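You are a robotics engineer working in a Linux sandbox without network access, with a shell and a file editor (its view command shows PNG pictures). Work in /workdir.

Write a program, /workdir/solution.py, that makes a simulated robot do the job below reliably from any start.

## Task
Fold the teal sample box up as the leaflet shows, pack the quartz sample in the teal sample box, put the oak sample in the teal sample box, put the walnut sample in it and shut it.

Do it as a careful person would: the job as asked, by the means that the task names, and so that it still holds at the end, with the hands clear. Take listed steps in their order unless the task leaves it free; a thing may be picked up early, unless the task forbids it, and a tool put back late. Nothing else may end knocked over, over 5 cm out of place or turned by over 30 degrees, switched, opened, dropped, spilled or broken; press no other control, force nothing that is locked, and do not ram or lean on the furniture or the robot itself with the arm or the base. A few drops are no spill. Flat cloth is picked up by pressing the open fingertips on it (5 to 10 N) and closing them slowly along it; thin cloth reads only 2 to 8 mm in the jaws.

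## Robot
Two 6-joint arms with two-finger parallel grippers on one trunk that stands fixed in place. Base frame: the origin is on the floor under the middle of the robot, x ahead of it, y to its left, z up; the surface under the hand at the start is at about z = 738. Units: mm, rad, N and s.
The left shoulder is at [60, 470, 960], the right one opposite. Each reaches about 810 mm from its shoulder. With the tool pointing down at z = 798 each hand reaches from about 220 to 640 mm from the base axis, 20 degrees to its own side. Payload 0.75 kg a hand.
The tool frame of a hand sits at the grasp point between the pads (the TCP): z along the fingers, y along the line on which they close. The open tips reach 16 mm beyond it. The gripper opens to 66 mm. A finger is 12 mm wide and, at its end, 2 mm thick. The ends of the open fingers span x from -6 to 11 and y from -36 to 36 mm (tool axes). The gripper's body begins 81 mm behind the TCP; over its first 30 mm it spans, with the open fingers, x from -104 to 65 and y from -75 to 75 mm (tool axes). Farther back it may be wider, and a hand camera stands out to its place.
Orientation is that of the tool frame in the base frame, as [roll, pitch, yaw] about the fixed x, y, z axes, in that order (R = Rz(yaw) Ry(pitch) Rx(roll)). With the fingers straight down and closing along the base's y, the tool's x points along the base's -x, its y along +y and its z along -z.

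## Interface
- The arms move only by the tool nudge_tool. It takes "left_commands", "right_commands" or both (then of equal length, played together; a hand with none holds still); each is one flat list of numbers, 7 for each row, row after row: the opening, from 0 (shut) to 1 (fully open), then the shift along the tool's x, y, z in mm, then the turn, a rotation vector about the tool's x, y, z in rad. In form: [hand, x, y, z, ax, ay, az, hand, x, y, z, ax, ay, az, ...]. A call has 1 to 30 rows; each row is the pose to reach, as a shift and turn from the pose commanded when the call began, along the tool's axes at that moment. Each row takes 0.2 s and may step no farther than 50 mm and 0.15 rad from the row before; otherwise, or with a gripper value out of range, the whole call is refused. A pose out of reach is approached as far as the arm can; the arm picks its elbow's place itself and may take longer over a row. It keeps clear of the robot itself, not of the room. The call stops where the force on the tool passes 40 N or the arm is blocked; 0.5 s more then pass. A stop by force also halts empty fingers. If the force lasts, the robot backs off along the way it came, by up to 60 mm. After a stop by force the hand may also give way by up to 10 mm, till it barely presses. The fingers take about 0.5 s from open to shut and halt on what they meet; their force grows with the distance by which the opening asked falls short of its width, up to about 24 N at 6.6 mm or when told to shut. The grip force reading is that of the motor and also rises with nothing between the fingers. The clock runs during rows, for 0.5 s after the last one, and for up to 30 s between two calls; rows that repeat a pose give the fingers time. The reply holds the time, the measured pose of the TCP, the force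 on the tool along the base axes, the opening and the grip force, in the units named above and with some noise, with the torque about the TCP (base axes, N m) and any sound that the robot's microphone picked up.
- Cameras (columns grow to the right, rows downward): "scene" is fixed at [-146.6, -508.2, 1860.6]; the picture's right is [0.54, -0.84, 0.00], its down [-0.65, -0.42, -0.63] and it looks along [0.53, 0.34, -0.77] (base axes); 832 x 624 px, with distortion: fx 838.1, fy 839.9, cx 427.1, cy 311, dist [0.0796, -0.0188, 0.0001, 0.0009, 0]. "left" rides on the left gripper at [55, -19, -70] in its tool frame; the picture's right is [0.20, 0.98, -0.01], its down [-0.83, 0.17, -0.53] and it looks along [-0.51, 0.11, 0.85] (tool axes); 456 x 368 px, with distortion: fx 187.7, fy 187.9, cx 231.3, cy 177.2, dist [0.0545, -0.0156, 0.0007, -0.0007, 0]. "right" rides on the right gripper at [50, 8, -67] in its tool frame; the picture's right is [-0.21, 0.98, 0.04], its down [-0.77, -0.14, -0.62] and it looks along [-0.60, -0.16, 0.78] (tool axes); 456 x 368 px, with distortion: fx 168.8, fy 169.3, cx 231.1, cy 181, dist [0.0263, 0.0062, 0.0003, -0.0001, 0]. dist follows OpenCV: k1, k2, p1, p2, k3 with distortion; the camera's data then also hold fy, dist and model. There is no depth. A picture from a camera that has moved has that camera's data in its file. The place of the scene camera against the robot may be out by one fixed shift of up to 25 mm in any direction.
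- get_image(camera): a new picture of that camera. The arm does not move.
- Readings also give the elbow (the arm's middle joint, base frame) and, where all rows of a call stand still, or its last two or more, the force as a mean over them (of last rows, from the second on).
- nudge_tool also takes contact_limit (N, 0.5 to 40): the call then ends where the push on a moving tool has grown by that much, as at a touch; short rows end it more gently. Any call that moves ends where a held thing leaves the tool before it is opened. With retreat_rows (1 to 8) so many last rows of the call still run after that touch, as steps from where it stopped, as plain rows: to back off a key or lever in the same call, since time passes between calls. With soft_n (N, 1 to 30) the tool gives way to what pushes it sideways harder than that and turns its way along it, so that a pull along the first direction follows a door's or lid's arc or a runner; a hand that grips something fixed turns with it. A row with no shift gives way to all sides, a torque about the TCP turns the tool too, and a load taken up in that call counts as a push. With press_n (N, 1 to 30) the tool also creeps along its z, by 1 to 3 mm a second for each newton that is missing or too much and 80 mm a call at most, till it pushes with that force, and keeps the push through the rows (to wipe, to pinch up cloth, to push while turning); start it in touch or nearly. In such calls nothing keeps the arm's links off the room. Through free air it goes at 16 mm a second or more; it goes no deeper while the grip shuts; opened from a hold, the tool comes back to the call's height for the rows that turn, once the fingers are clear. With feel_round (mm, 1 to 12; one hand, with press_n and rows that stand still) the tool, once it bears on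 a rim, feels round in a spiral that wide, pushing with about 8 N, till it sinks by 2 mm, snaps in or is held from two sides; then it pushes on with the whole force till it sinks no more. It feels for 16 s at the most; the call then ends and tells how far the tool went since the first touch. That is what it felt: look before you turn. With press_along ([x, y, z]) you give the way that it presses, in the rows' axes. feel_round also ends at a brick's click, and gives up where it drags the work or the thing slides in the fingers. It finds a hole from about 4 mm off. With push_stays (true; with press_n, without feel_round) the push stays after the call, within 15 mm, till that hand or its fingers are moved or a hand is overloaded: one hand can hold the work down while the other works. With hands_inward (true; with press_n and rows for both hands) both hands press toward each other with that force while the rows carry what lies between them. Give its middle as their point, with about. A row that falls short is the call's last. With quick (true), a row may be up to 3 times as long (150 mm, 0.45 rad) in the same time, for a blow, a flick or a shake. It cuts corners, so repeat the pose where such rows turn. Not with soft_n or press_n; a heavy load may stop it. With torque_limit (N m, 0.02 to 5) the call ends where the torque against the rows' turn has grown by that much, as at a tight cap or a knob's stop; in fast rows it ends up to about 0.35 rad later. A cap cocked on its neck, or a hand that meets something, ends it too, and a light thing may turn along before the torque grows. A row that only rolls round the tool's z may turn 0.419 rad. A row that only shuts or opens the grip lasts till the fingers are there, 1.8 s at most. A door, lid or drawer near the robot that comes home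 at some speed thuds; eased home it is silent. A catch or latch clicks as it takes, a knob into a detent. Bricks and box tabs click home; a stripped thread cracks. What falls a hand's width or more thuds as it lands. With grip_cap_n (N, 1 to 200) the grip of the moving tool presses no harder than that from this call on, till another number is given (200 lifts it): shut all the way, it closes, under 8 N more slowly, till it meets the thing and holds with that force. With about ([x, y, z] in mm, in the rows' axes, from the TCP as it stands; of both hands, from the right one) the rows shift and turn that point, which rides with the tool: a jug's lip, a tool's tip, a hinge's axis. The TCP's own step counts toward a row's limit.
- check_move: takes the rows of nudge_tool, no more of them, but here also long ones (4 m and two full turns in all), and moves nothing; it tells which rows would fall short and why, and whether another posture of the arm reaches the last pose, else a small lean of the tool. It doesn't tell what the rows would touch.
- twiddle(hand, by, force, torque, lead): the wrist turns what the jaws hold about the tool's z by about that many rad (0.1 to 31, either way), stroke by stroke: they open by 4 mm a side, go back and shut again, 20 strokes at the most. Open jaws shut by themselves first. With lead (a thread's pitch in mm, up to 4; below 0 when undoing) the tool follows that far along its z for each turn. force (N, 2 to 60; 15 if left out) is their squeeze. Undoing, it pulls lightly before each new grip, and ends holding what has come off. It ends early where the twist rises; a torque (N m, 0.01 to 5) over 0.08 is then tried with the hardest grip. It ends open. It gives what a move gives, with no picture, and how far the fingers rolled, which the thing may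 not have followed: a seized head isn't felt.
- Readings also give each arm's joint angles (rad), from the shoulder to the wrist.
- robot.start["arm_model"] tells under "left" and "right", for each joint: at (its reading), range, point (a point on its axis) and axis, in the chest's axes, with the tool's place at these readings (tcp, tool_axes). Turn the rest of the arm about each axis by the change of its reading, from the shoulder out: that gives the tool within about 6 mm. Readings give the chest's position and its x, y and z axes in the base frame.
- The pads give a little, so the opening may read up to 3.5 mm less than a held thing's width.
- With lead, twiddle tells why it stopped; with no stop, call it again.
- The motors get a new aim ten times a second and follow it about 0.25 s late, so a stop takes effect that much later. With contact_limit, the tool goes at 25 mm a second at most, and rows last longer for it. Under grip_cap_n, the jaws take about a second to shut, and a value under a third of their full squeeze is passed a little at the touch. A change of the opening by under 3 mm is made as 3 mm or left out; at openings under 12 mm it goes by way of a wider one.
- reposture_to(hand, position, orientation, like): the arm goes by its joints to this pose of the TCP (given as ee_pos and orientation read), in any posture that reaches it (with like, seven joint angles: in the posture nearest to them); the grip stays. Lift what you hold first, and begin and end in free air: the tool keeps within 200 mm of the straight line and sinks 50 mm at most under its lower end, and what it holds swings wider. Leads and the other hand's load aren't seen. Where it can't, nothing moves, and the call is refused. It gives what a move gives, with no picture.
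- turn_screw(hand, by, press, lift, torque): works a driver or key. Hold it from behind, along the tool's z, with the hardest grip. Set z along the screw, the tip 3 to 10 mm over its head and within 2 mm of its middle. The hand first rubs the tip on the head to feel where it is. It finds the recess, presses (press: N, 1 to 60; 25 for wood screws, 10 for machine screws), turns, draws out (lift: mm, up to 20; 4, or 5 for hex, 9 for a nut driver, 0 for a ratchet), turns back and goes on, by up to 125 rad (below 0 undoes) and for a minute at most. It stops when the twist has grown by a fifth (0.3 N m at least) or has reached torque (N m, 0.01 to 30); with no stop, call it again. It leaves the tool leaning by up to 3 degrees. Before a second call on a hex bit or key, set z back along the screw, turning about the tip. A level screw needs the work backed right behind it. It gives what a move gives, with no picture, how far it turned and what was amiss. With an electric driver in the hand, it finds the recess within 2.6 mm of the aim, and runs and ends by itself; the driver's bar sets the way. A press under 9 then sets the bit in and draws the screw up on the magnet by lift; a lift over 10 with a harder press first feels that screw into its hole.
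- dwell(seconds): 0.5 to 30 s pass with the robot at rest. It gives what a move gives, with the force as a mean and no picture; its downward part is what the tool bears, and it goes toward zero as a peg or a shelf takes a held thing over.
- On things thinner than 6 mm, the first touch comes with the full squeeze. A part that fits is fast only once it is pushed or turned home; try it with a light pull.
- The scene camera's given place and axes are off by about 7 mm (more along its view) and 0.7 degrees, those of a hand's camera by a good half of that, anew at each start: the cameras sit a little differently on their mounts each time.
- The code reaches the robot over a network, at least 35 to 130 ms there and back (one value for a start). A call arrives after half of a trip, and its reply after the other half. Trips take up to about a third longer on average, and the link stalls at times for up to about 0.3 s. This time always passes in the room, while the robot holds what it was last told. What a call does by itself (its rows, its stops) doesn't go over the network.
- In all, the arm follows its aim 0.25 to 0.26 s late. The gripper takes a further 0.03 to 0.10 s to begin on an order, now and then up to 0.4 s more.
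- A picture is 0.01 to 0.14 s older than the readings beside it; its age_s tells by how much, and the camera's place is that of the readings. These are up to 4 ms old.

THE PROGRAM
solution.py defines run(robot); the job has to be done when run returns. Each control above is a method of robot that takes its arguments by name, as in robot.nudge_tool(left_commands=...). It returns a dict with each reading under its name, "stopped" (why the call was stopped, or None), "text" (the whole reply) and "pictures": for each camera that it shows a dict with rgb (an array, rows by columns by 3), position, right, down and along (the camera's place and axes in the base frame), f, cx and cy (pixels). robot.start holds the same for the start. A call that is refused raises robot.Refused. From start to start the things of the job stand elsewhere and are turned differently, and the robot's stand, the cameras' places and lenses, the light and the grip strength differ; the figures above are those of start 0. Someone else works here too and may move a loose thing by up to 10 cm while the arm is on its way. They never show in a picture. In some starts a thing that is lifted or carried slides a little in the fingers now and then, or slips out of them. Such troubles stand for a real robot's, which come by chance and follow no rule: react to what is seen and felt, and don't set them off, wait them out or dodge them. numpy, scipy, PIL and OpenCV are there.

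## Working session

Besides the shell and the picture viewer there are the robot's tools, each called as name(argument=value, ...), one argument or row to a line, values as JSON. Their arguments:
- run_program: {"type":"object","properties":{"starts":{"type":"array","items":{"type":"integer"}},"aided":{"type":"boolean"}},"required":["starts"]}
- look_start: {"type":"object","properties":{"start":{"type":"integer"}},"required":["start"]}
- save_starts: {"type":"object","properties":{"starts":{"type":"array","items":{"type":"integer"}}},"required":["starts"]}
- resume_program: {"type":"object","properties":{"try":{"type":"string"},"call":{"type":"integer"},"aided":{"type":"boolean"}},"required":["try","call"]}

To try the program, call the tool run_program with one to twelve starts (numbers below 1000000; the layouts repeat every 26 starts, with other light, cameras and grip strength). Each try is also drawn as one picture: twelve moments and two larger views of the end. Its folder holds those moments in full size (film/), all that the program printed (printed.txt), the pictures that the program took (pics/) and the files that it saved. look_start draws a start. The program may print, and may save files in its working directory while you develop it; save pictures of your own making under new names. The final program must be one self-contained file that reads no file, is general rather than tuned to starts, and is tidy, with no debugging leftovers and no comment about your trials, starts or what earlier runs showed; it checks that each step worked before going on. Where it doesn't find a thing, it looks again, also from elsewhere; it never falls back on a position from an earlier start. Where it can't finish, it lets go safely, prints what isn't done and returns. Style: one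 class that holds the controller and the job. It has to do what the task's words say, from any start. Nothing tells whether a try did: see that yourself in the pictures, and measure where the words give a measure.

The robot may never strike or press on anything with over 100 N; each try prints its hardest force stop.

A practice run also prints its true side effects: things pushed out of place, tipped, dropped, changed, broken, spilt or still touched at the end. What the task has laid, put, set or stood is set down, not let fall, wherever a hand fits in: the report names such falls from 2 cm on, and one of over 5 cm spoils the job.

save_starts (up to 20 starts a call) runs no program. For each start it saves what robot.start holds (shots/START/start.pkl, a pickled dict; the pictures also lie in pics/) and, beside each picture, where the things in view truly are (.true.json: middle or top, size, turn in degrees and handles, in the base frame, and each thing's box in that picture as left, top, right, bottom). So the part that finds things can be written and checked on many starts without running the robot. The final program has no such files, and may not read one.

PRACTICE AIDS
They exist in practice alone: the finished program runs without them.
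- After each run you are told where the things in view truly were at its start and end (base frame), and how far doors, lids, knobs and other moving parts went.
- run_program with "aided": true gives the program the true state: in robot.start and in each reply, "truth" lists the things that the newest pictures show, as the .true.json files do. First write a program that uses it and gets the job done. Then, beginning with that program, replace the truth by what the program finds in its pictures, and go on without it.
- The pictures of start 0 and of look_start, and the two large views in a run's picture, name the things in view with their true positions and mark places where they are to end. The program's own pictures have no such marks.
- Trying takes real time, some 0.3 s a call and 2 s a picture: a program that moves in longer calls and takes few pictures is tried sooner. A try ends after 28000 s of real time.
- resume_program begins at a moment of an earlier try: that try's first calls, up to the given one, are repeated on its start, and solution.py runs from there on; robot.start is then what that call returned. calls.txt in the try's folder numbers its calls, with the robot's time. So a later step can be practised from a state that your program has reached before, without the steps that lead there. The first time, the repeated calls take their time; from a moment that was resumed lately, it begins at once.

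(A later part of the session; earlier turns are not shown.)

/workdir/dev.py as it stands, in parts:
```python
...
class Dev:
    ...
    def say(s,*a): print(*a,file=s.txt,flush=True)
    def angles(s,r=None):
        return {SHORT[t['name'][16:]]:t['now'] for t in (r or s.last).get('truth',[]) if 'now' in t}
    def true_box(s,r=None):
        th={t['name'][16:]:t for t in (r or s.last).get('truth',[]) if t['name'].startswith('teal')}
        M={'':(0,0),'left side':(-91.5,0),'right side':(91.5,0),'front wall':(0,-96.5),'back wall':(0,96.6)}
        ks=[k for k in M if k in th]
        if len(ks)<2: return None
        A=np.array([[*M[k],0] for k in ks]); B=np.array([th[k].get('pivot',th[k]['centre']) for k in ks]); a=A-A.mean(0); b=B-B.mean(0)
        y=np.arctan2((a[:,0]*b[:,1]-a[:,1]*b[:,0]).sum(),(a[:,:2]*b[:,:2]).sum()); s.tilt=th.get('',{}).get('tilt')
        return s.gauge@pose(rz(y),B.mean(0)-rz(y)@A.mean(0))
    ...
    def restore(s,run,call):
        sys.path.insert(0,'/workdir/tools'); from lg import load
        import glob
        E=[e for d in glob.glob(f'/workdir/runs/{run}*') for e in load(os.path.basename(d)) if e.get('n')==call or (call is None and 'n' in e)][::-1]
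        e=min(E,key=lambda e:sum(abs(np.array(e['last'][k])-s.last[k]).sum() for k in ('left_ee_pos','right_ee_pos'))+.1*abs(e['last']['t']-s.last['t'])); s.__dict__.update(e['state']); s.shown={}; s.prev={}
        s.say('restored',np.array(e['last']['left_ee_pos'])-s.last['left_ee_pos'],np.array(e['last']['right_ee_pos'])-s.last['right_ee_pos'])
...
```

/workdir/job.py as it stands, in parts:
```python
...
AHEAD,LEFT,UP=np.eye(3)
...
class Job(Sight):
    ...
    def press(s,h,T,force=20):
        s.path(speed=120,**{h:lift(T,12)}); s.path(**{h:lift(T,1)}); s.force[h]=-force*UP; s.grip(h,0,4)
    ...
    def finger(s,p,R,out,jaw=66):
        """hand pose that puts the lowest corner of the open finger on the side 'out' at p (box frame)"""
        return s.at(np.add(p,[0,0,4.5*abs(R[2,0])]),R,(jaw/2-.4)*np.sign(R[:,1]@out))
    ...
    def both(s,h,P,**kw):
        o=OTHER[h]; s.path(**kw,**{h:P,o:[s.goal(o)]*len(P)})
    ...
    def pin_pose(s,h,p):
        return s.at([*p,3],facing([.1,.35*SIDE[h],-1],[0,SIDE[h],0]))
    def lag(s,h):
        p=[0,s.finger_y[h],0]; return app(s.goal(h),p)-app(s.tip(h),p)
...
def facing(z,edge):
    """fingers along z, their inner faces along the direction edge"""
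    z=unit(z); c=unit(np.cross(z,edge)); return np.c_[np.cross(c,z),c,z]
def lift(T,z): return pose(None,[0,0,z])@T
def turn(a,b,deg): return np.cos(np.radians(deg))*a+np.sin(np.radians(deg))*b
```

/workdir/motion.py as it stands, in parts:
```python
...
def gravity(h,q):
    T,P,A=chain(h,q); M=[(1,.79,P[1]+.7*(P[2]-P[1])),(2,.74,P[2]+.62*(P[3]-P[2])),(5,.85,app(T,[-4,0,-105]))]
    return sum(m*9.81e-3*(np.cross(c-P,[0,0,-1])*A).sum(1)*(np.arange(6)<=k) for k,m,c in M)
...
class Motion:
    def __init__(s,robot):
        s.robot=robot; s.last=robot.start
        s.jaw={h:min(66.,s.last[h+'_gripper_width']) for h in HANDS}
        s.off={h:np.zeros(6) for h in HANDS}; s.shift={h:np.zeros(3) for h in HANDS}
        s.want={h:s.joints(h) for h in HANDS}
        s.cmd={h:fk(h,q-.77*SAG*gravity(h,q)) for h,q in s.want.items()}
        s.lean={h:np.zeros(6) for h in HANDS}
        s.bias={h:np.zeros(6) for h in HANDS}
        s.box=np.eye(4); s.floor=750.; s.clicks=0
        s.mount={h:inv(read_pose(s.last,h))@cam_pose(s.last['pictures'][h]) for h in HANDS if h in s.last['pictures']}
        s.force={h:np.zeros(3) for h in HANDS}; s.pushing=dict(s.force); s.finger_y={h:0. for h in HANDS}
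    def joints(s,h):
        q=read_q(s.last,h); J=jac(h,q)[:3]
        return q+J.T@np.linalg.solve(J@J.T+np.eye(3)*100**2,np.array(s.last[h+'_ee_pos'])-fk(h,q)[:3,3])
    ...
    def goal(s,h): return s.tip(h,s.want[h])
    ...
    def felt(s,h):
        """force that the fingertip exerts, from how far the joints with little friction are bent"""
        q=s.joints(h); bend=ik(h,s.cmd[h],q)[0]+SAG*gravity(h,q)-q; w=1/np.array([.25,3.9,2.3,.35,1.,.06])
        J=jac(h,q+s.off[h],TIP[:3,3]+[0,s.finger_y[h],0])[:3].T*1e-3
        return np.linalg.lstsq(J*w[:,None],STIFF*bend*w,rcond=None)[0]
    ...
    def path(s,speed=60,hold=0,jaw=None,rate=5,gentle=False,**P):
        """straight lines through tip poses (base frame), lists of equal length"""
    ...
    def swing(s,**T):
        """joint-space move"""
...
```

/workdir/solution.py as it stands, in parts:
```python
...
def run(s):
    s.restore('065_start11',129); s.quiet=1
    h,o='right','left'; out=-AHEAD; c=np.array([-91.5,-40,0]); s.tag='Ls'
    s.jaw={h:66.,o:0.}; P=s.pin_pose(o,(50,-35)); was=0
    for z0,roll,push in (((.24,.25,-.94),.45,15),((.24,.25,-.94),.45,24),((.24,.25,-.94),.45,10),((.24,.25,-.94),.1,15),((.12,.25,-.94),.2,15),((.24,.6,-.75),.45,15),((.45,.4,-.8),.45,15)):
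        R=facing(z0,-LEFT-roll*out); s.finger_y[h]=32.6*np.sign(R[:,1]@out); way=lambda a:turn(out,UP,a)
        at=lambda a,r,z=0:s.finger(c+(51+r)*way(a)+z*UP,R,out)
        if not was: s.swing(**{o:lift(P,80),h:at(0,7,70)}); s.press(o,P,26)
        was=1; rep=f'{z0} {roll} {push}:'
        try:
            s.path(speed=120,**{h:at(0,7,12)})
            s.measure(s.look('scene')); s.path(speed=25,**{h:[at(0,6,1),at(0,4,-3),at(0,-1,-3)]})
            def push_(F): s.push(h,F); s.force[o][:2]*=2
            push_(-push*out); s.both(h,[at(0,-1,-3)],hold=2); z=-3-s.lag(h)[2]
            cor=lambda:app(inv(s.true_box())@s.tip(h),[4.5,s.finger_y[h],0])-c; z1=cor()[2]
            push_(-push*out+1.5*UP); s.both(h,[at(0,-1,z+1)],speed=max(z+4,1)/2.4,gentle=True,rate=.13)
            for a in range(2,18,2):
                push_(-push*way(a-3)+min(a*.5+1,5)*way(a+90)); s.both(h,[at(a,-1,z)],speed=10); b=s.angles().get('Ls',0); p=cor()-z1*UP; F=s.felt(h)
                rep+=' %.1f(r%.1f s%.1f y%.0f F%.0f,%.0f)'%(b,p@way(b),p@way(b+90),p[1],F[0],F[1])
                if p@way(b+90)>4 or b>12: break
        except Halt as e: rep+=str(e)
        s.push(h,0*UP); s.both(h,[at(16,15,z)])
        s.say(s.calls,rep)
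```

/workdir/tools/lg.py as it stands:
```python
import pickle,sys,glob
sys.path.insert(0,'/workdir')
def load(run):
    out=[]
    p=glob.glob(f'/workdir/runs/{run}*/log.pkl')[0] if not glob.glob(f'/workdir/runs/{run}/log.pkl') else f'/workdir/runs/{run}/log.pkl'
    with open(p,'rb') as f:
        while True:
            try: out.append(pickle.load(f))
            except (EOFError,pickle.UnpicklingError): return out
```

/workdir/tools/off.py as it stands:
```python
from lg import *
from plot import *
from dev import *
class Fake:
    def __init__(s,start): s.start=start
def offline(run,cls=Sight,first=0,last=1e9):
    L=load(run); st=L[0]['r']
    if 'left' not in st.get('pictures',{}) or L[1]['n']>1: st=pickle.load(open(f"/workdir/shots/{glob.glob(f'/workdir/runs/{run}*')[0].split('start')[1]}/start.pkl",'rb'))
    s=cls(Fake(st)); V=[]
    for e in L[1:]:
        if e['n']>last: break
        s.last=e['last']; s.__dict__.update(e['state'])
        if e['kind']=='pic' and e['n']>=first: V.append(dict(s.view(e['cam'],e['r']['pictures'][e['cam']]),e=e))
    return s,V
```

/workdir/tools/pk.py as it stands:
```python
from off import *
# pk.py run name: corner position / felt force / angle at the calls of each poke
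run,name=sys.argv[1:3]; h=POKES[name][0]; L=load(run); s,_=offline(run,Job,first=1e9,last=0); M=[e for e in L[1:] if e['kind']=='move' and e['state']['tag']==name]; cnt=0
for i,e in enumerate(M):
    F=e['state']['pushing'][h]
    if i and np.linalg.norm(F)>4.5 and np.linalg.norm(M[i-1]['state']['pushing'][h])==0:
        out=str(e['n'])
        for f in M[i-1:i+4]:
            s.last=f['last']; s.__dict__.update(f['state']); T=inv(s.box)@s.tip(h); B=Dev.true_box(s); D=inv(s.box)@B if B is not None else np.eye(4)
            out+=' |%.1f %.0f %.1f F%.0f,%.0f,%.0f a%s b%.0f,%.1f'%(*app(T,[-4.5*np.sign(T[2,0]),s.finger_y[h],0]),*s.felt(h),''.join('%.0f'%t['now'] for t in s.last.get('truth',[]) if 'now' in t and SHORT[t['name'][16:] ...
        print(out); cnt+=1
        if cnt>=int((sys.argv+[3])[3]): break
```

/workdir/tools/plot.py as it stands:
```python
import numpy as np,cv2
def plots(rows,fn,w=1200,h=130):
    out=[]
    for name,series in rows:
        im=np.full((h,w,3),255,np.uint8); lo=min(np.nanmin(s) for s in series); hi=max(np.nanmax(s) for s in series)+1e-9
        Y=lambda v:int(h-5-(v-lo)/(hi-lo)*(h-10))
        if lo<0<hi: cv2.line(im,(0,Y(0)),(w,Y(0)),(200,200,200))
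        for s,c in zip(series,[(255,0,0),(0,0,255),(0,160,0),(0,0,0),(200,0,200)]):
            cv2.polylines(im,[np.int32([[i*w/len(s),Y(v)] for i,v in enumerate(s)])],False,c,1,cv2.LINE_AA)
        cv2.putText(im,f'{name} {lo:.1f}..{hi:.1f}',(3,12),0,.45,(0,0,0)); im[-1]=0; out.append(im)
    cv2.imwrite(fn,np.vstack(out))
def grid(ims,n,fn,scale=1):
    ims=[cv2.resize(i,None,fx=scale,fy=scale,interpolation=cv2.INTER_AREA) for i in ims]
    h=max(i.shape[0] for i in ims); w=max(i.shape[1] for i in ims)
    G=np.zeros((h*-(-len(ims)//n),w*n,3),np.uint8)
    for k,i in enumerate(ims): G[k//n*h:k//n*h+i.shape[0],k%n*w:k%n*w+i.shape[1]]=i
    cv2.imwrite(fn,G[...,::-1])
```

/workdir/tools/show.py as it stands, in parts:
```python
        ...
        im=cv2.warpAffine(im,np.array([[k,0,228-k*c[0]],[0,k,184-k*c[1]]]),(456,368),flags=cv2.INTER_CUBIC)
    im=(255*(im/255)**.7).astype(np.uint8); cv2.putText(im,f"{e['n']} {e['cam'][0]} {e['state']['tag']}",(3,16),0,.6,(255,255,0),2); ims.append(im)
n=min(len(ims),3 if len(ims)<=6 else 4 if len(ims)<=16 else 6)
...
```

resume_program(
  try="065_start11",
  call=129,
  aided=true,
)

```text
start 11: the program ran to its end; ended at 223 s after 10 calls; force stops 0; side effects: sample box is still touched; picture: runs/066_start11/film.png
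truly, at the start (base frame, mm): teal sample box middle [417.0, -75.0, 739.0], turned 7.0 degrees; quartz sample middle [493.0, -327.0, 748.0], turned 35.0 degrees; teal sample box inside top [417.0, -74.0, 741.0], turned 7.0 degrees; oak sample middle [401.0, -486.0, 748.0], turned -1.0 degrees; walnut sample middle [338.0, -379.0, 748.0], turned 46.0 degrees; teal sample box left side middle [301.0, -90.0, 739.0], turned to 0.0 degrees (shut 90.0, open 0.0); teal sample box left back ear middle [286.0, 31.0, 739.0], turned to 0.0 degrees (shut 90.0, open 0.0); teal sample box back wall middle [402.0, 46.0, 739.0], turned to -0.0 degrees (shut 90.0, open 0.0); teal sample box left front ear middle [316.0, -211.0, 739.0], turned to -0.0 degrees (shut 90.0, open 0.0); teal sample box left lid wing middle [281.0, 152.0, 739.0], turned to 0.0 degrees (shut 90.0, open 0.0); teal sample box lid middle [388.0, 162.0, 739.0], turned to 0.0 degrees (shut 90.0, open 0.0); teal sample box front wall middle [432.0, -197.0, 739.0], turned to -0.0 degrees (shut 90.0, open 0.0); teal sample box wall top middle [436.0, -225.0, 739.0], turned to -0.0 degrees (shut 90.0, open 0.0); teal sample box right side middle [533.0, -61.0, 739.0], turned to 0.0 degrees (shut 90.0, open 0.0); teal sample box right back ear middle [518.0, 60.0, 739.0], turned to 0.0 degrees (shut 90.0, open 0.0); teal sample box inner wall middle [439.0, -254.0, 739.0], turned to 0.0 degrees (shut 90.0, open 0.0)
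truly, at the end (base frame, mm): teal sample box middle [437.0, -1.0, 739.0], turned 0.0 degrees; quartz sample middle [493.0, -327.0, 748.0], turned 35.0 degrees; teal sample box inside top [437.0, 1.0, 741.0], turned 0.0 degrees; oak sample middle [401.0, -486.0, 748.0], turned -1.0 degrees; walnut sample middle [338.0, -379.0, 748.0], turned 46.0 degrees; teal sample box left side middle [320.0, -2.0, 740.0], turned to 0.0 degrees (shut 90.0, open 0.0); teal sample box right side middle [529.0, 0.0, 765.0], turned to 89.4 degrees (shut 90.0, open 0.0); teal sample box front wall middle [438.0, -123.0, 740.0], turned to 0.0 degrees (shut 90.0, open 0.0); teal sample box left front ear middle [321.0, -124.0, 740.0], turned to 0.0 degrees (shut 90.0, open 0.0); teal sample box right front ear middle [544.0, -119.0, 765.0], turned to -30.2 degrees (shut 90.0, open 0.0); teal sample box wall top middle [438.0, -152.0, 740.0], turned to 0.1 degrees (shut 90.0, open 0.0); teal sample box left back ear middle [319.0, 120.0, 740.0], turned to 0.0 degrees (shut 90.0, open 0.0); teal sample box inner wall middle [438.0, -180.0, 740.0], turned to -0.0 degrees (shut 90.0, open 0.0); teal sample box back wall middle [436.0, 121.0, 739.0], turned to -0.0 degrees (shut 90.0, open 0.0); teal sample box right back ear middle [543.0, 117.0, 765.0], turned to -32.6 degrees (shut 90.0, open 0.0); teal sample box left lid wing middle [328.0, 241.0, 740.0], turned to 0.1 degrees (shut 90.0, open 0.0)
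truly, parts that move: teal sample box left side turns from 90 (shut) to 0 (open) degrees: 0 at the start, 0 to 0 on the way, 0 at the end; teal sample box left back ear turns from 90 (shut) to 0 (open) degrees: 0 at the start, 0 to 0 on the way, 0 at the end; teal sample box back wall turns from 90 (shut) to 0 (open) degrees: -0 at the start, -0 to -0 on the way, -0 at the end; teal sample box left front ear turns from 90 (shut) to 0 (open) degrees: -0 at the start, -0 to -0 on the way, 0 at the end; teal sample box left lid wing turns from 90 (shut) to 0 (open) degrees: 0 at the start, 0 to 0.1 on the way, 0.1 at the end; teal sample box lid turns from 90 (shut) to 0 (open) degrees: 0 at the start, 0 to 0 on the way, -0 at the end; teal sample box front wall turns from 90 (shut) to 0 (open) degrees: -0 at the start, -0 to -0 on the way, 0 at the end; teal sample box wall top turns from 90 (shut) to 0 (open) degrees: -0 at the start, -0 to 0.1 on the way, 0.1 at the end
```

```bash
cd /workdir && cat runs/066*/log.txt | cut -c1-500
```

```text
restored [0.  0.1 0.2] [ 0.1  0.1 -0.3]
   fold {'Rs': 89, 'Rfe': -30, 'Rbe': -33} box [437.5  -3.4 737.6] -0.2
138 Ls L(27 -44 3.5|0 0 0|w0 F1 -1 -8) R(-117 -24 11.4|0 0 0|w66 F1 1 -12) !left hand out of reach, approached as far as the arm can: row 3 (row 3: the arm would meet the other arm; short by 12.0 mm and 0.017 rad) !right hand out of reach, approached as far as the arm can: row 3 (row 3: the arm would meet the other arm; short by 9.0 mm and 0.017 rad) !stopped in row 3 (left hand): the arm was blocked (hand on something outside); the commanded pose is now the measured one
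9999 EXC UnboundLocalError("cannot access local variable 'z' where it is not associated with a value") [('run', 25)]
```

```bash
cd /workdir && python3 - <<'E'
t=open('solution.py').read()
t=t.replace("[-91.5,-40,0]","[-91.5,35,0]").replace("P=s.pin_pose(o,(50,-35))","P=s.at([55,30,4],facing([.05,-.6,-1],LEFT))").replace("s.force[o][:2]*=2","s.force[o][:2]*=1.2")
open('solution.py','w').write(t)
E
```

```text
(no output)
```

resume_program(
  try="065_start11",
  call=129,
  aided=true,
)

```text
start 11: the program ran to its end; ended at 282 s after 57 calls; force stops 0; side effects: none; picture: runs/067_start11/film.png
truly, at the start (base frame, mm): teal sample box middle [417.0, -75.0, 739.0], turned 7.0 degrees; quartz sample middle [493.0, -327.0, 748.0], turned 35.0 degrees; teal sample box inside top [417.0, -74.0, 741.0], turned 7.0 degrees; oak sample middle [401.0, -486.0, 748.0], turned -1.0 degrees; walnut sample middle [338.0, -379.0, 748.0], turned 46.0 degrees; teal sample box left side middle [301.0, -90.0, 739.0], turned to 0.0 degrees (shut 90.0, open 0.0); teal sample box left back ear middle [286.0, 31.0, 739.0], turned to 0.0 degrees (shut 90.0, open 0.0); teal sample box back wall middle [402.0, 46.0, 739.0], turned to -0.0 degrees (shut 90.0, open 0.0); teal sample box left front ear middle [316.0, -211.0, 739.0], turned to -0.0 degrees (shut 90.0, open 0.0); teal sample box left lid wing middle [281.0, 152.0, 739.0], turned to 0.0 degrees (shut 90.0, open 0.0); teal sample box lid middle [388.0, 162.0, 739.0], turned to 0.0 degrees (shut 90.0, open 0.0); teal sample box front wall middle [432.0, -197.0, 739.0], turned to -0.0 degrees (shut 90.0, open 0.0); teal sample box wall top middle [436.0, -225.0, 739.0], turned to -0.0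 degrees (shut 90.0, open 0.0); teal sample box right side middle [533.0, -61.0, 739.0], turned to 0.0 degrees (shut 90.0, open 0.0); teal sample box right back ear middle [518.0, 60.0, 739.0], turned to 0.0 degrees (shut 90.0, open 0.0); teal sample box inner wall middle [439.0, -254.0, 739.0], turned to 0.0 degrees (shut 90.0, open 0.0)
truly, at the end (base frame, mm): teal sample box middle [438.0, 0.0, 740.0], turned 0.0 degrees; quartz sample middle [493.0, -327.0, 748.0], turned 35.0 degrees; teal sample box inside top [438.0, 2.0, 741.0], turned 0.0 degrees; oak sample middle [401.0, -486.0, 748.0], turned -1.0 degrees; walnut sample middle [338.0, -379.0, 748.0], turned 46.0 degrees; teal sample box right side middle [530.0, 0.0, 765.0], turned to 89.3 degrees (shut 90.0, open 0.0); teal sample box left side middle [321.0, 0.0, 740.0], turned to 0.0 degrees (shut 90.0, open 0.0); teal sample box left back ear middle [321.0, 122.0, 740.0], turned to 0.0 degrees (shut 90.0, open 0.0); teal sample box back wall middle [438.0, 122.0, 740.0], turned to 0.0 degrees (shut 90.0, open 0.0); teal sample box right back ear middle [545.0, 117.0, 765.0], turned to -32.6 degrees (shut 90.0, open 0.0); teal sample box front wall middle [438.0, -122.0, 740.0], turned to 0.0 degrees (shut 90.0, open 0.0); teal sample box right front ear middle [544.0, -119.0, 765.0], turned to -30.2 degrees (shut 90.0, open 0.0); teal sample box wall top middle [438.0, -151.0, 740.0], turned to 0.1 degrees (shut 90.0, open 0.0); teal sample box left front ear middle [321.0, -122.0, 740.0], turned to 0.0 degrees (shut 90.0, open 0.0); teal sample box inner wall middle [438.0, -180.0, 740.0], turned to -0.0 degrees (shut 90.0, open 0.0); teal sample box left lid wing middle [331.0, 243.0, 740.0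], turned to 0.1 degrees (shut 90.0, open 0.0)
truly, parts that move: teal sample box left side turns from 90 (shut) to 0 (open) degrees: 0 at the start, 0 to 12.8 on the way, 0 at the end; teal sample box left back ear turns from 90 (shut) to 0 (open) degrees: 0 at the start, 0 to 0 on the way, 0 at the end; teal sample box back wall turns from 90 (shut) to 0 (open) degrees: -0 at the start, -0 to -0 on the way, 0 at the end; teal sample box left front ear turns from 90 (shut) to 0 (open) degrees: -0 at the start, -0 to -0 on the way, 0 at the end; teal sample box left lid wing turns from 90 (shut) to 0 (open) degrees: 0 at the start, 0 to 0.1 on the way, 0.1 at the end; teal sample box lid turns from 90 (shut) to 0 (open) degrees: 0 at the start, 0 to 0 on the way, -0 at the end; teal sample box front wall turns from 90 (shut) to 0 (open) degrees: -0 at the start, -0 to -0 on the way, 0 at the end; teal sample box wall top turns from 90 (shut) to 0 (open) degrees: -0 at the start, -0 to 0.1 on the way, 0.1 at the end
```

```bash
cd /workdir && cat runs/067*/log.txt | cut -c1-500
```

```text
restored [0.  0.1 0.2] [ 0.1  0.1 -0.3]
   fold {'Rs': 89, 'Rfe': -30, 'Rbe': -33} box [437.5  -3.  737.6] -0.1
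146 (0.24, 0.25, -0.94) 0.45 15: 2.6(r50.5 s-0.1 y-1 F14,-5) 5.9(r50.6 s0.0 y-1 F14,-4) 8.7(r50.7 s-0.1 y-1 F14,-5) 10.0(r50.6 s-0.2 y-1 F14,-5) 11.6(r50.7 s-0.3 y-1 F14,-7) 12.8(r50.7 s-0.3 y-1 F13,-8)
   fold {'Rs': 89, 'Rfe': -30, 'Rbe': -33} box [437.7  -2.6 737.6] -0.2
150 Ls L(32 19 4.5|0 0 0|w0 F2 -2 -8) R(-116 51 11.2|0 0 0|w66 F1 2 -12) !stopped in row 3 (right hand): the arm was blocked (hand on something outside); the commanded pose is now the measured one
151 (0.24, 0.25, -0.94) 0.45 24:stopped in row 3 (right hand): the arm was blocked (hand on something outside); the commanded pose is now the measured one
   fold {'Rs': 89, 'Rfe': -30, 'Rbe': -33} box [438.9  -3.  738.4] -0.5
158 (0.24, 0.25, -0.94) 0.45 10: 0.0(r8.5 s20.6 y-13 F5,6)
   fold {'Rs': 89, 'Rfe': -30, 'Rbe': -33} box [438.9  -3.  738.4] -0.5
165 (0.24, 0.25, -0.94) 0.1 15: 0.0(r-13.5 s21.9 y-25 F2,3)
   fold {'Rs': 89, 'Rfe': -30, 'Rbe': -33} box [438.9  -3.  738.4] -0.5
172 (0.12, 0.25, -0.94) 0.2 15: 0.0(r-15.9 s21.8 y-26 F-0,-0)
   fold {'Rs': 89, 'Rfe': -30, 'Rbe': -33} box [438.9  -3.  738.4] -0.5
179 (0.24, 0.6, -0.75) 0.45 15: 0.0(r-13.6 s21.8 y-23 F-2,-4)
   fold {'Rs': 89, 'Rfe': -30, 'Rbe': -33} box [438.9  -3.  738.4] -0.5
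186 (0.45, 0.4, -0.8) 0.45 15: 0.0(r-13.4 s20.0 y-28 F-5,-7)
```

```bash
cd /workdir/tools && python3 pk.py 067_start11 Ls 5
```

```text
138 |-143.1 34 0.0 F5,7,-13 a0 b0,-0.0 |-142.2 35 0.3 F17,1,-8 a-0 b0,-0.0 |-142.2 35 1.3 F14,-5,11 a1 b0,-0.1 |-141.9 35 2.5 F14,-5,12 a3 b0,-0.1 |-141.7 35 5.5 F14,-4,11 a6 b0,-0.1
155 |-136.2 37 8.8 F2,4,-14 a0 b0,-0.0 |-101.4 20 9.9 F4,4,-14 a0 b0,-0.0 |-100.4 21 27.0 F4,4,-4 a0 b0,-0.0 |-100.0 22 30.5 F5,6,-6 a0 b0,-0.0 |-153.9 37 39.5 F-2,-5,-1 a0 b0,-0.0
162 |-137.8 35 8.5 F2,3,-12 a0 b0,-0.0 |-78.9 7 11.3 F0,1,-8 a0 b0,-0.0 |-77.9 9 31.1 F0,1,-0 a0 b0,-0.0 |-78.0 10 33.3 F2,3,-2 a0 b0,-0.0 |-157.6 37 41.3 F-1,-5,-0 a0 b0,-0.0
169 |-137.9 36 7.8 F2,3,-11 a0 b0,-0.0 |-107.5 22 9.8 F16,15,-20 a0 b0,-0.0 |-75.3 9 31.5 F-0,0,-1 a0 b0,-0.0 |-75.6 9 31.6 F-0,-0,1 a0 b0,-0.0 |-156.4 39 42.0 F1,-0,-5 a0 b0,-0.0
176 |-136.0 36 7.9 F9,18,-24 a0 b0,-0.0 |-78.1 9 11.2 F7,11,-20 a0 b0,-0.0 |-77.2 12 32.5 F-3,-4,-1 a0 b0,-0.0 |-77.9 12 33.0 F-2,-4,0 a0 b0,-0.0 |-151.6 38 41.2 F-7,-17,4 a0 b0,-0.0
```

```bash
cd /workdir; cat > solution.py <<'E'
import sys; sys.path.insert(0,'/workdir')
from dev import *
@guarded
def run(s):
    s.restore('065_start11',129); s.quiet=1
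    h,o='right','left'; out=-AHEAD; c=np.array([-91.5,35,0]); s.tag='Ls'
    s.jaw={h:66.,o:0.}; P=s.at([55,30,4],facing([.05,-.6,-1],LEFT)); was=0; Z=(.24,.25,-.94); fine=(3,6,8,9)
    for z0,roll,push,steps,speed in ((Z,.45,15,(5,9),20),(Z,.45,15,(9,),40),(Z,.45,11,fine,10),(Z,.45,8,fine,10),(Z,.1,15,fine,10),((.12,.25,-.94),.2,15,fine,10),((.24,.6,-.75),.45,15,fine,10),((.45,.4,-.8),.45,15,fine,10),(Z,.45,15,range(3,37,3),10)):
        R=facing(z0,-LEFT-roll*out); s.finger_y[h]=32.6*np.sign(R[:,1]@out); way=lambda a:turn(out,UP,a)
        at=lambda a,r,z=0:s.finger(c+(51+r)*way(a)+z*UP,R,out)
        if not was: s.swing(**{o:lift(P,80),h:at(0,7,70)}); s.press(o,P,26)
        was=1; rep=f'{z0} {roll} {push} v{speed}:'
        s.path(speed=120,**{h:at(0,7,12)})
        s.box=s.true_box(); s.path(speed=25,**{h:[at(0,6,1),at(0,4,-3),at(0,-1,-3)]})
        def push_(F): s.push(h,F); s.force[o][:2]*=1.2
        push_(-push*out); s.both(h,[at(0,-1,-3)],hold=2); z=-3-s.lag(h)[2]
        cor=lambda:app(inv(s.true_box())@s.tip(h),[4.5,s.finger_y[h],0])-c; z1=cor()[2]
        push_(-push*out+1.5*UP); s.both(h,[at(0,-1,z+1)],speed=max(z+4,1)/2.4,gentle=True,rate=.13)
        for a in steps:
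            push_(-push*way(a-3)+min(a*.5+1,5)*way(a+90)); s.both(h,[at(a,-1,z)],speed=speed,rate=.1); b=s.angles().get('Ls',0); p=cor()-z1*UP; F=s.felt(h)
            rep+=' %.1f(r%.1f s%.1f F%.0f,%.0f)'%(b,p@way(b),p@way(b+90),F[0],F[1])
            if p@way(b+90)>4: break
        s.push(h,0*UP); s.both(h,[at(a,15,z)])
        s.say(s.calls,rep)
E
```

```text
(no output)
```

resume_program(
  try="065_start11",
  call=129,
  aided=true,
)

```text
start 11: the program ran to its end; ended at 320 s after 84 calls; force stops 0; side effects: sample box is still touched; picture: runs/068_start11/film.png
truly, at the start (base frame, mm): teal sample box middle [417.0, -75.0, 739.0], turned 7.0 degrees; quartz sample middle [493.0, -327.0, 748.0], turned 35.0 degrees; teal sample box inside top [417.0, -74.0, 741.0], turned 7.0 degrees; oak sample middle [401.0, -486.0, 748.0], turned -1.0 degrees; walnut sample middle [338.0, -379.0, 748.0], turned 46.0 degrees; teal sample box left side middle [301.0, -90.0, 739.0], turned to 0.0 degrees (shut 90.0, open 0.0); teal sample box left back ear middle [286.0, 31.0, 739.0], turned to 0.0 degrees (shut 90.0, open 0.0); teal sample box back wall middle [402.0, 46.0, 739.0], turned to -0.0 degrees (shut 90.0, open 0.0); teal sample box left front ear middle [316.0, -211.0, 739.0], turned to -0.0 degrees (shut 90.0, open 0.0); teal sample box left lid wing middle [281.0, 152.0, 739.0], turned to 0.0 degrees (shut 90.0, open 0.0); teal sample box lid middle [388.0, 162.0, 739.0], turned to 0.0 degrees (shut 90.0, open 0.0); teal sample box front wall middle [432.0, -197.0, 739.0], turned to -0.0 degrees (shut 90.0, open 0.0); teal sample box wall top middle [436.0, -225.0, 739.0], turned to -0.0 degrees (shut 90.0, open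 0.0); teal sample box right side middle [533.0, -61.0, 739.0], turned to 0.0 degrees (shut 90.0, open 0.0); teal sample box right back ear middle [518.0, 60.0, 739.0], turned to 0.0 degrees (shut 90.0, open 0.0); teal sample box inner wall middle [439.0, -254.0, 739.0], turned to 0.0 degrees (shut 90.0, open 0.0)
truly, at the end (base frame, mm): teal sample box middle [441.0, 2.0, 739.0], turned -1.0 degrees; quartz sample middle [493.0, -327.0, 748.0], turned 35.0 degrees; teal sample box inside top [441.0, 4.0, 741.0], turned -1.0 degrees; oak sample middle [401.0, -486.0, 748.0], turned -1.0 degrees; walnut sample middle [338.0, -379.0, 748.0], turned 46.0 degrees; teal sample box right side middle [533.0, 0.0, 765.0], turned to 89.3 degrees (shut 90.0, open 0.0); teal sample box left side middle [325.0, 5.0, 743.0], turned to 8.7 degrees (shut 90.0, open 0.0); teal sample box left back ear middle [327.0, 127.0, 743.0], turned to 0.0 degrees (shut 90.0, open 0.0); teal sample box back wall middle [444.0, 125.0, 740.0], turned to 0.0 degrees (shut 90.0, open 0.0); teal sample box right back ear middle [551.0, 117.0, 765.0], turned to -32.5 degrees (shut 90.0, open 0.0); teal sample box front wall middle [439.0, -120.0, 740.0], turned to 0.0 degrees (shut 90.0, open 0.0); teal sample box right front ear middle [545.0, -119.0, 765.0], turned to -30.2 degrees (shut 90.0, open 0.0); teal sample box left front ear middle [322.0, -117.0, 743.0], turned to 0.0 degrees (shut 90.0, open 0.0); teal sample box wall top middle [438.0, -149.0, 740.0], turned to 0.1 degrees (shut 90.0, open 0.0); teal sample box left lid wing middle [340.0, 247.0, 740.0], turned to 0.1 degrees (shut 90.0, open 0.0); teal sample box inner wall middle [437.0, -177.0, 740.0], turned to -0.0 degrees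 (shut 90.0, open 0.0)
truly, parts that move: teal sample box left side turns from 90 (shut) to 0 (open) degrees: 0 at the start, 0 to 28.7 on the way, 8.7 at the end; teal sample box left back ear turns from 90 (shut) to 0 (open) degrees: 0 at the start, 0 to 0 on the way, 0 at the end; teal sample box back wall turns from 90 (shut) to 0 (open) degrees: -0 at the start, -0 to -0 on the way, 0 at the end; teal sample box left front ear turns from 90 (shut) to 0 (open) degrees: -0 at the start, -0 to -0 on the way, 0 at the end; teal sample box left lid wing turns from 90 (shut) to 0 (open) degrees: 0 at the start, 0 to 0.1 on the way, 0.1 at the end; teal sample box lid turns from 90 (shut) to 0 (open) degrees: 0 at the start, 0 to 0 on the way, -0 at the end; teal sample box front wall turns from 90 (shut) to 0 (open) degrees: -0 at the start, -0 to -0 on the way, 0 at the end; teal sample box wall top turns from 90 (shut) to 0 (open) degrees: -0 at the start, -0 to 0.1 on the way, 0.1 at the end
```

```bash
cd /workdir && cat runs/068*/log.txt | cut -c1-500
```

```text
restored [0.  0.1 0.2] [ 0.1  0.1 -0.3]
141 (0.24, 0.25, -0.94) 0.45 15 v20: 5.8(r50.7 s0.2 F14,-5) 11.1(r50.9 s0.0 F14,-5)
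147 (0.24, 0.25, -0.94) 0.45 15 v40: 11.1(r50.6 s-0.3 F15,-3)
156 (0.24, 0.25, -0.94) 0.45 11 v10: 4.8(r50.8 s-0.1 F9,-8) 8.5(r50.7 s-0.2 F10,-6) 9.6(r50.6 s-0.1 F10,-6) 10.5(r50.7 s-0.2 F10,-6)
165 (0.24, 0.25, -0.94) 0.45 8 v10: 4.8(r50.5 s0.1 F8,-2) 8.1(r50.9 s-0.3 F8,-4) 9.6(r50.9 s-0.3 F8,-3) 9.9(r50.8 s-0.3 F8,-4)
174 (0.24, 0.25, -0.94) 0.1 15 v10: 4.3(r50.3 s0.1 F14,-3) 7.0(r50.2 s-0.1 F14,-4) 9.4(r49.9 s-0.1 F14,-5) 10.7(r50.4 s0.0 F14,-5)
183 (0.12, 0.25, -0.94) 0.2 15 v10: 3.2(r50.5 s0.2 F14,-5) 6.7(r50.7 s0.1 F14,-5) 9.4(r50.6 s0.1 F14,-5) 10.4(r50.8 s0.1 F14,-5)
190 (0.24, 0.6, -0.75) 0.45 15 v10: 7.2(r48.7 s0.5 F2,-31) -0.0(r-17.6 s12.4 F-14,-21)
199 (0.45, 0.4, -0.8) 0.45 15 v10: 4.7(r51.1 s-0.3 F11,-9) 7.3(r51.2 s-0.1 F11,-9) 10.1(r51.0 s-0.2 F14,-5) 11.1(r51.0 s-0.4 F14,-3)
213 (0.24, 0.25, -0.94) 0.45 15 v10: 3.1(r50.3 s0.0 F14,-4) 7.9(r50.8 s-0.1 F14,-4) 10.6(r50.6 s-0.2 F14,-5) 12.4(r50.7 s-0.2 F14,-5) 15.9(r50.4 s-0.3 F15,-5) 19.0(r50.9 s-0.5 F14,-6) 23.2(r50.9 s-0.0 F14,-7) 28.7(r51.0 s-0.1 F13,-7) 8.7(r23.1 s25.5 F16,9)
```

```bash
cd /workdir && cat > solution.py <<'E'
import sys; sys.path.insert(0,'/workdir')
from dev import *
@guarded
def run(s):
    s.restore('065_start3',80); s.quiet=1
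    h,o='right','left'; out=AHEAD; c=np.array([91.5,-60,0]); s.tag='Rs'
    s.jaw={h:66.,o:0.}; P=s.pin_pose(o,(-50,-25)); was=0; Z=(-.23,.62,-.75); fine=(7,9,10,11,12,13,14)
    for z0,roll,push,steps,r in ((Z,.45,15,fine,0),(Z,.45,19,fine,0),(Z,.45,11,fine,0),(Z,.45,8,fine,0),(Z,.45,5,fine,0),(Z,.1,15,fine,0),((-.1,.62,-.75),.2,15,fine,0),(Z,.45,10,range(7,44,3),0)):
        R=facing(z0,-LEFT-roll*out); s.finger_y[h]=32.6*np.sign(R[:,1]@out); way=lambda a:turn(out,UP,a)
        at=lambda a,r,z=0:s.finger(c+(51+r)*way(a)+z*UP,R,out)
        if not was: s.swing(**{o:lift(P,80),h:at(0,7,70)}); s.press(o,P,26)
        was=1; rep=f'{z0} {roll} {push}:'; first=min(push,11)
        s.path(speed=120,**{h:at(0,7,12)})
        s.box=s.true_box(); s.path(speed=25,**{h:[at(0,6,1),at(0,4,-3),at(0,-1,-3)]})
        s.push(h,-first*out); s.both(h,[at(0,-1,-3)],hold=2); z=-3-s.lag(h)[2]
        cor=lambda:app(inv(s.true_box())@s.tip(h),[4.5,s.finger_y[h],0])-c; z1=cor()[2]
        s.push(h,-first*out+1.5*UP); s.both(h,[at(0,-1,z+1)],speed=max(z+4,1)/2.4,gentle=True,rate=.13)
        for a in steps:
            s.push(h,-push*way(a-3)+4.5*way(a+90)); s.both(h,[at(a,r,z)],speed=20,rate=.1); b=s.angles().get('Rs',0); p=cor()-z1*UP; F=s.felt(h)
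            rep+=' %.1f(r%.1f s%.1f F%.0f,%.0f)'%(b,p@way(b),p@way(b+90),F[0],F[1])
            if p@way(b+90)>4 or (b>11 and len(steps)<9): break
        s.push(h,0*UP); s.both(h,[at(a,15,z)])
        s.say(s.calls,rep)
E
```

```text
(no output)
```

resume_program(
  try="065_start3",
  call=80,
  aided=true,
)

```text
start 3: the program ran to its end; ended at 220 s after 87 calls; force stops 0; side effects: sample box is still touched; picture: runs/069_start3/film.png
truly, at the start (base frame, mm): teal sample box middle [519.0, -188.0, 743.0], turned -6.0 degrees; quartz sample middle [475.0, -613.0, 751.0], turned -165.0 degrees; teal sample box inside top [520.0, -186.0, 744.0], turned -6.0 degrees; oak sample middle [483.0, -448.0, 751.0], turned -161.0 degrees; walnut sample middle [234.0, -670.0, 751.0], turned 19.0 degrees; teal sample box left back ear middle [415.0, -55.0, 743.0], turned to 0.0 degrees (shut 90.0, open 0.0); teal sample box left side middle [403.0, -176.0, 743.0], turned to 0.0 degrees (shut 90.0, open 0.0); teal sample box left lid wing middle [437.0, 64.0, 743.0], turned to 0.0 degrees (shut 90.0, open 0.0); teal sample box back wall middle [532.0, -66.0, 743.0], turned to -0.0 degrees (shut 90.0, open 0.0); teal sample box left front ear middle [391.0, -298.0, 743.0], turned to -0.0 degrees (shut 90.0, open 0.0); teal sample box lid middle [543.0, 50.0, 743.0], turned to 0.0 degrees (shut 90.0, open 0.0); teal sample box inner wall middle [502.0, -367.0, 743.0], turned to 0.0 degrees (shut 90.0, open 0.0); teal sample box wall top middle [505.0, -338.0, 743.0], turned to -0.0 degrees (shut 90.0, open 0.0); teal sample box front wall middle [507.0, -310.0, 743.0], turned to -0.0 degrees (shut 90.0, open 0.0); teal sample box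 lid flap middle [554.0, 162.0, 743.0], turned to 0.0 degrees (shut 90.0, open 0.0); teal sample box right back ear middle [648.0, -78.0, 743.0], turned to 0.0 degrees (shut 90.0, open 0.0)
truly, at the end (base frame, mm): teal sample box middle [420.0, -1.0, 743.0], turned -2.0 degrees; quartz sample middle [475.0, -613.0, 751.0], turned -165.0 degrees; teal sample box inside top [420.0, 0.0, 744.0], turned -2.0 degrees; oak sample middle [483.0, -448.0, 751.0], turned -161.0 degrees; walnut sample middle [234.0, -670.0, 751.0], turned 19.0 degrees; teal sample box left side middle [303.0, 2.0, 743.0], turned to 0.0 degrees (shut 90.0, open 0.0); teal sample box right side middle [537.0, -5.0, 743.0], turned to 0.3 degrees (shut 90.0, open 0.0); teal sample box right front ear middle [533.0, -127.0, 743.0], turned to 0.0 degrees (shut 90.0, open 0.0); teal sample box front wall middle [416.0, -124.0, 743.0], turned to -0.0 degrees (shut 90.0, open 0.0); teal sample box left front ear middle [299.0, -120.0, 743.0], turned to 0.0 degrees (shut 90.0, open 0.0); teal sample box wall top middle [415.0, -153.0, 743.0], turned to 0.1 degrees (shut 90.0, open 0.0); teal sample box back wall middle [424.0, 121.0, 743.0], turned to 0.0 degrees (shut 90.0, open 0.0); teal sample box left back ear middle [307.0, 124.0, 743.0], turned to 0.0 degrees (shut 90.0, open 0.0); teal sample box inner wall middle [415.0, -181.0, 743.0], turned to -0.0 degrees (shut 90.0, open 0.0); teal sample box right back ear middle [541.0, 117.0, 743.0], turned to 0.0 degrees (shut 90.0, open 0.0); teal sample box lid middle [427.0, 238.0, 743.0], turned to -0.0 degrees (shut 90.0, open 0.0)
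truly, parts that move: teal sample box left back ear turns from 90 (shut) to 0 (open) degrees: 0 at the start, 0 to 0 on the way, 0 at the end; teal sample box left side turns from 90 (shut) to 0 (open) degrees: 0 at the start, 0 to 0 on the way, 0 at the end; teal sample box left lid wing turns from 90 (shut) to 0 (open) degrees: 0 at the start, 0 to 0 on the way, 0 at the end; teal sample box back wall turns from 90 (shut) to 0 (open) degrees: -0 at the start, -0.1 to -0 on the way, 0 at the end; teal sample box left front ear turns from 90 (shut) to 0 (open) degrees: -0 at the start, -0 to 0.1 on the way, 0 at the end; teal sample box lid turns from 90 (shut) to 0 (open) degrees: 0 at the start, 0 to 0.1 on the way, -0 at the end; teal sample box inner wall turns from 90 (shut) to 0 (open) degrees: 0 at the start, 0 to 0 on the way, -0 at the end; teal sample box wall top turns from 90 (shut) to 0 (open) degrees: -0 at the start, -0 to 0.1 on the way, 0.1 at the end
```

```bash
cd /workdir && cat runs/069*/log.txt | cut -c1-500
```

```text
restored [ 0.2  0.3 -1.5] [-0.1  0.1  0. ]
96 (-0.23, 0.62, -0.75) 0.45 15: 3.7(r50.6 s0.3 F-18,-2) 7.4(r51.0 s0.1 F-17,-0) 7.4(r50.9 s0.1 F-18,-1) 9.3(r51.0 s0.1 F-17,-1) 9.3(r50.9 s0.1 F-18,-1) 9.3(r51.3 s0.1 F-19,-2) 11.9(r51.1 s0.0 F-17,-0)
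106 (-0.23, 0.62, -0.75) 0.45 19: 7.2(r50.9 s-0.1 F-20,0) 8.3(r51.0 s-0.0 F-21,-0) 8.3(r51.0 s-0.0 F-22,-1) 8.3(r51.0 s-0.2 F-23,-2) 11.7(r50.9 s-0.1 F-21,-0)
118 (-0.23, 0.62, -0.75) 0.45 11: 1.9(r50.8 s0.0 F-17,-4) 8.0(r50.8 s-0.2 F-12,0) 8.1(r50.9 s-0.3 F-13,-1) 10.7(r51.0 s-0.5 F-13,-0) 10.7(r51.0 s-0.5 F-14,-1) 10.7(r51.0 s-0.5 F-15,-2) 11.7(r50.9 s-0.2 F-16,-3)
130 (-0.23, 0.62, -0.75) 0.45 8: 3.4(r51.1 s0.5 F-11,-2) 4.7(r51.1 s0.2 F-12,-3) 8.2(r51.3 s0.5 F-11,-1) 8.2(r51.3 s0.5 F-12,-2) 8.2(r51.2 s0.5 F-13,-3) 9.5(r51.2 s0.5 F-13,-3) 11.6(r51.0 s0.5 F-12,-1)
139 (-0.23, 0.62, -0.75) 0.45 5: 7.5(r51.1 s0.1 F-6,-0) 7.9(r51.0 s0.1 F-8,-1) 8.1(r50.7 s0.1 F-9,-2) -0.0(r31.6 s11.7 F-0,-0)
149 (-0.23, 0.62, -0.75) 0.1 15: 3.1(r50.7 s-0.1 F-20,-3) 8.7(r50.8 s-0.3 F-14,2) 8.5(r50.8 s-0.3 F-16,1) 9.0(r50.7 s-0.4 F-17,-1) 11.9(r50.8 s0.1 F-14,2)
156 (-0.1, 0.62, -0.75) 0.2 15: 9.1(r50.9 s0.3 F-21,-4) 12.4(r50.8 s0.0 F-20,-3)
167 (-0.23, 0.62, -0.75) 0.45 10: 7.5(r51.1 s-0.3 F-9,2) 6.1(r50.9 s-0.1 F-13,-1) 12.1(r51.0 s-0.2 F-12,0) 12.1(r51.0 s-0.2 F-15,-3) 14.5(r51.3 s-0.1 F-17,-4) 0.3(r7.3 s14.9 F-0,-2)
```

```bash
cd /workdir; cat > tools/full.py <<'E'
from off import *
# full.py run a b : full log lines of calls a..b
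run=sys.argv[1]; a,b=map(int,sys.argv[2:4]); L=load(run); s,_=offline(run,Job,first=1e9,last=0); shown={}; prev={}
for e in L[1:]:
    if e['kind']!='move' or not a<=e['n']<=b: continue
    s.last=e['last']; s.__dict__.update(e['state']); out=f"{e['n']}"; I=inv(s.box)
    for h in HANDS:
        p=(I@s.tip(h))[:3,3]; g=(I@s.goal(h))[:3,3]; key=np.r_[p,g,s.last[h+'_gripper_width']]
        if h in prev and abs(key-prev[h]).max()<1: continue
        prev[h]=key; out+=' %s(%.0f %.0f %.0f|%.0f %.0f %.0f|w%.0f/%.0f g%.0f F%.0f %.0f %.0f)'%(h[0].upper(),*p,*(p-g),s.last[h+'_gripper_width'],s.jaw[h],s.last[h+'_grip_force'],*s.felt(h))
    for n,v in Dev.angles(s).items():
        if abs(v-shown.setdefault(n,v))>1.5: out+=f' {n}={v:.0f}'; shown[n]=v
    print(out.replace('-0 ','0 ').replace('-0|','0|'),e['last']['stopped'] or '')
E
cd tools; python3 full.py 065_start0 370 384; python3 full.py 065_start1 368 376; python3 full.py 051 298 318
```

```text
370 L(1 48 83|1 -2 0|w0/0 g19 F1 -1 -5) R(0 -231 119|0 0 1|w40/40 g0 F-4 -2 3) 
371 L(-3 53 12|-3 3 -3|w0/0 g18 F1 -2 -6) 
372 L(-3 53 3|-3 3 -1|w0/0 g18 F5 -5 -10) 
373 
374 R(-1 -180 28|-1 1 -1|w40/40 g0 F4 3 -5) 
375 R(-1 -109 69|-1 4 1|w40/40 g0 F4 6 -7) wt=15 fw=90 Lfe=90 
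376 R(0 -99 64|0 2 -2|w40/40 g0 F-2 3 -5) wt=31 iw=11 
377 R(0 -92 57|0 0 -3|w40/40 g0 F0 4 -9) wt=54 
378 wt=56 
379 R(0 -92 50|0 -3 -7|w41/40 g2 F-1 -2 -12) wt=72 fw=88 
380 R(0 -93 43|0 -6 -8|w41/40 g1 F2 2 -12) wt=89 fw=86 
381 R(0 -92 39|0 -6 -7|w40/40 g1 F2 2 -14) wt=97 
382 R(1 -89 37|1 -5 -4|w34/33 g1 F3 3 -19) iw=19 
383 L(-3 53 3|0 0 0|w0/0 g19 F2 -2 -11) R(-1 -87 31|0 0 0|w30/30 g1 F1 1 -9) fw=88 iw=34 stopped in row 2 (right hand): the held thing left the tool; the commanded pose is now the measured one
384 L(0 52 150|3 -1 10|w25/25 g0 F-4 5 4) 
368 L(0 51 4|0 1 0|w0/0 g22 F2 -5 -29) R(-1 -92 57|-1 0 -3|w40/40 g0 F-2 2 -8) 
369 wt=56 
370 R(-1 -90 51|-1 -1 -5|w40/40 g2 F1 0 -11) wt=67 
371 R(-2 -92 43|-2 -5 -9|w40/40 g1 F2 2 -15) wt=91 fw=87 
372 R(-2 -92 39|-2 -6 -7|w40/40 g0 F3 3 -15) wt=97 
373 R(-1 -88 36|-1 -3 -5|w34/33 g2 F3 2 -18) iw=22 
374 R(-1 -87 33|-1 -2 -4|w31/30 g2 F1 1 -15) fw=89 iw=30 
375 R(0 -88 31|0 0 0|w24/25 g4 F1 1 -10) iw=45 stopped in row 3 (right hand): the held thing left the tool; the commanded pose is now the measured one
376 L(1 48 150|1 -2 10|w25/25 g0 F-6 7 6) 
298 L(1 50 3|1 0 -1|w0/0 g24 F0 -1 -28) R(1 -179 31|1 0 0|w40/40 g0 F9 7 -5) 
299 R(-2 -110 69|-2 3 2|w40/40 g0 F5 7 -8) wt=11 fw=90 Rfe=90 Lfe=91 
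300 R(-1 -100 65|-1 1 -1|w39/40 g0 F0 5 -8) wt=24 iw=10 fw=92 Rfe=110 Lfe=97 
301 R(-1 -93 59|-1 -1 -1|w40/40 g0 F4 9 -16) wt=37 iw=21 Rfe=115 
302 Lfe=99 
303 R(-1 -91 56|-1 -2 0|w40/40 g2 F7 7 -22) iw=33 Rfe=112 
304 R(0 -91 50|0 -4 -1|w40/40 g1 F6 5 -21) wt=33 iw=58 Rfe=108 Lfe=97 
305 R(1 -90 49|1 -4 3|w40/40 g0 F10 11 -29) iw=62 
307 R(2 -87 41|2 -2 0|w34/33 g2 F5 5 -23) wt=30 iw=88 Rfe=96 Lfe=93 Ls=82 
308 R(2 -84 37|2 0 0|w32/30 g2 F0 0 -15) wt=32 iw=94 Rfe=92 
309 R(2 -86 35|2 0 1|w26/25 g6 F1 2 -18) wt=34 iw=102 fw=90 Lfe=90 Ls=84 
310 R(2 -88 33|2 0 2|w22/20 g12 F1 3 -15) wt=37 iw=109 Rfe=90 
311 R(2 -90 32|2 -1 2|w17/13 g16 F1 3 -9) wt=42 iw=116 Ls=86 
312 R(2 -92 31|2 -1 1|w11/8 g14 F0 3 -7) wt=48 iw=123 
315 R(2 -94 31|2 -2 1|w8/0 g33 F2 5 -8) wt=55 Rs=88 
316 R(1 -92 31|1 0 1|w14/14 g1 F2 4 -9) wt=47 iw=118 
317 R(3 -91 14|3 2 5|w15/14 g4 F5 7 -16) iw=122 
318 R(3 -93 12|3 0 3|w8/0 g28 F5 6 -13) wt=58 
```

```bash
cd /workdir/tools; cat > st.py <<'E'
from off import *
for run in ('065_start0','065_start1','067','066','050','052','053'):
    L=load(run); s,_=offline(run,Job,first=1e9,last=0); M=[e for e in L[1:] if e['kind']=='move']
    for i,e in enumerate(M):
        if e['last']['stopped']:
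            print(run,e['n'],e['last']['stopped'][:90])
            for h in HANDS:
                s.last=e['last']; q=s.joints(h); H2=fk(h,q-SAG*gravity(h,q))[:3,3]-fk(h,q)[:3,3]; out=[]
                for f in M[i+1:i+5]:
                    s.last=f['last']; s.__dict__.update(f['state']); out.append((s.tip(h)@inv(TIP))[:3,3]-(s.goal(h)@inv(TIP))[:3,3])
                print('  ',h,'H2',H2,'seen',*out)
E
python3 st.py
```

```text
065_start0 383 stopped in row 2 (right hand): the held thing left the tool; the commanded pose is now the
   left H2 [ 5.  -4.8 14.1] seen [ 3.  -0.8 10.1] [0. 0. 0.] [ 1.3 -2.1  8.5]
   right H2 [ 4.8  3.8 13.8] seen [-0.3  0.3 -0. ] [0. 0. 0.] [2.4 1.2 9.7]
065_start0 385 stopped in row 5 (right hand): the held thing left the tool; the commanded pose is now the
   left H2 [ 2.5 -2.5 14.4] seen [ 1.3 -2.1  8.5]
   right H2 [ 4.   3.2 14. ] seen [2.4 1.2 9.7]
065_start1 375 stopped in row 3 (right hand): the held thing left the tool; the commanded pose is now the
   left H2 [ 4.9 -4.5 14.3] seen [ 1.3 -1.9  9.6] [ 1.2 -1.8  9.7] [ 2.1 -2.3  9.5]
   right H2 [ 4.7  4.  13.6] seen [-0.2  0.3  0.1] [ 1.8  0.5 10.2] [ 1.9  0.6 10.2]
067 150 stopped in row 3 (right hand): the arm was blocked (hand on something outside); the comman
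   left H2 [ 5.3 -4.8 16.3] seen [ 0.3 -0.2  0.9] [ 0.3 -0.2  0.9] [ 0.4 -0.2  0.9] [2.8 1.3 1.3]
   right H2 [ 2.8  6.4 15.3] seen [ 2.   4.3 13.1] [ 1.8  3.8 11.7] [ 3.1  5.1 12.3] [ 37.7 -12.5  13.7]
066 138 stopped in row 3 (left hand): the arm was blocked (hand on something outside); the command
   left H2 [ 4.7 -5.5 19. ] seen
   right H2 [ 2.9  5.7 11.8] seen
050 306 stopped in row 2 (right hand): the force on the tool passed its limit at 40 N (the reading
   left H2 [ 4.8 -4.6 13.4] seen
   right H2 [ 4.1  3.7 13.2] seen
052 308 stopped in row 3 (right hand): the force on the tool passed its limit at 40 N (the reading
   left H2 [ 4.8 -4.6 13.4] seen
   right H2 [ 4.   3.7 13.4] seen
053 319 stopped in row 2 (right hand): the force on the tool passed its limit at 40 N (the reading
   left H2 [ 4.8 -4.6 13.4] seen
   right H2 [ 4.2  3.5 13.1] seen
```

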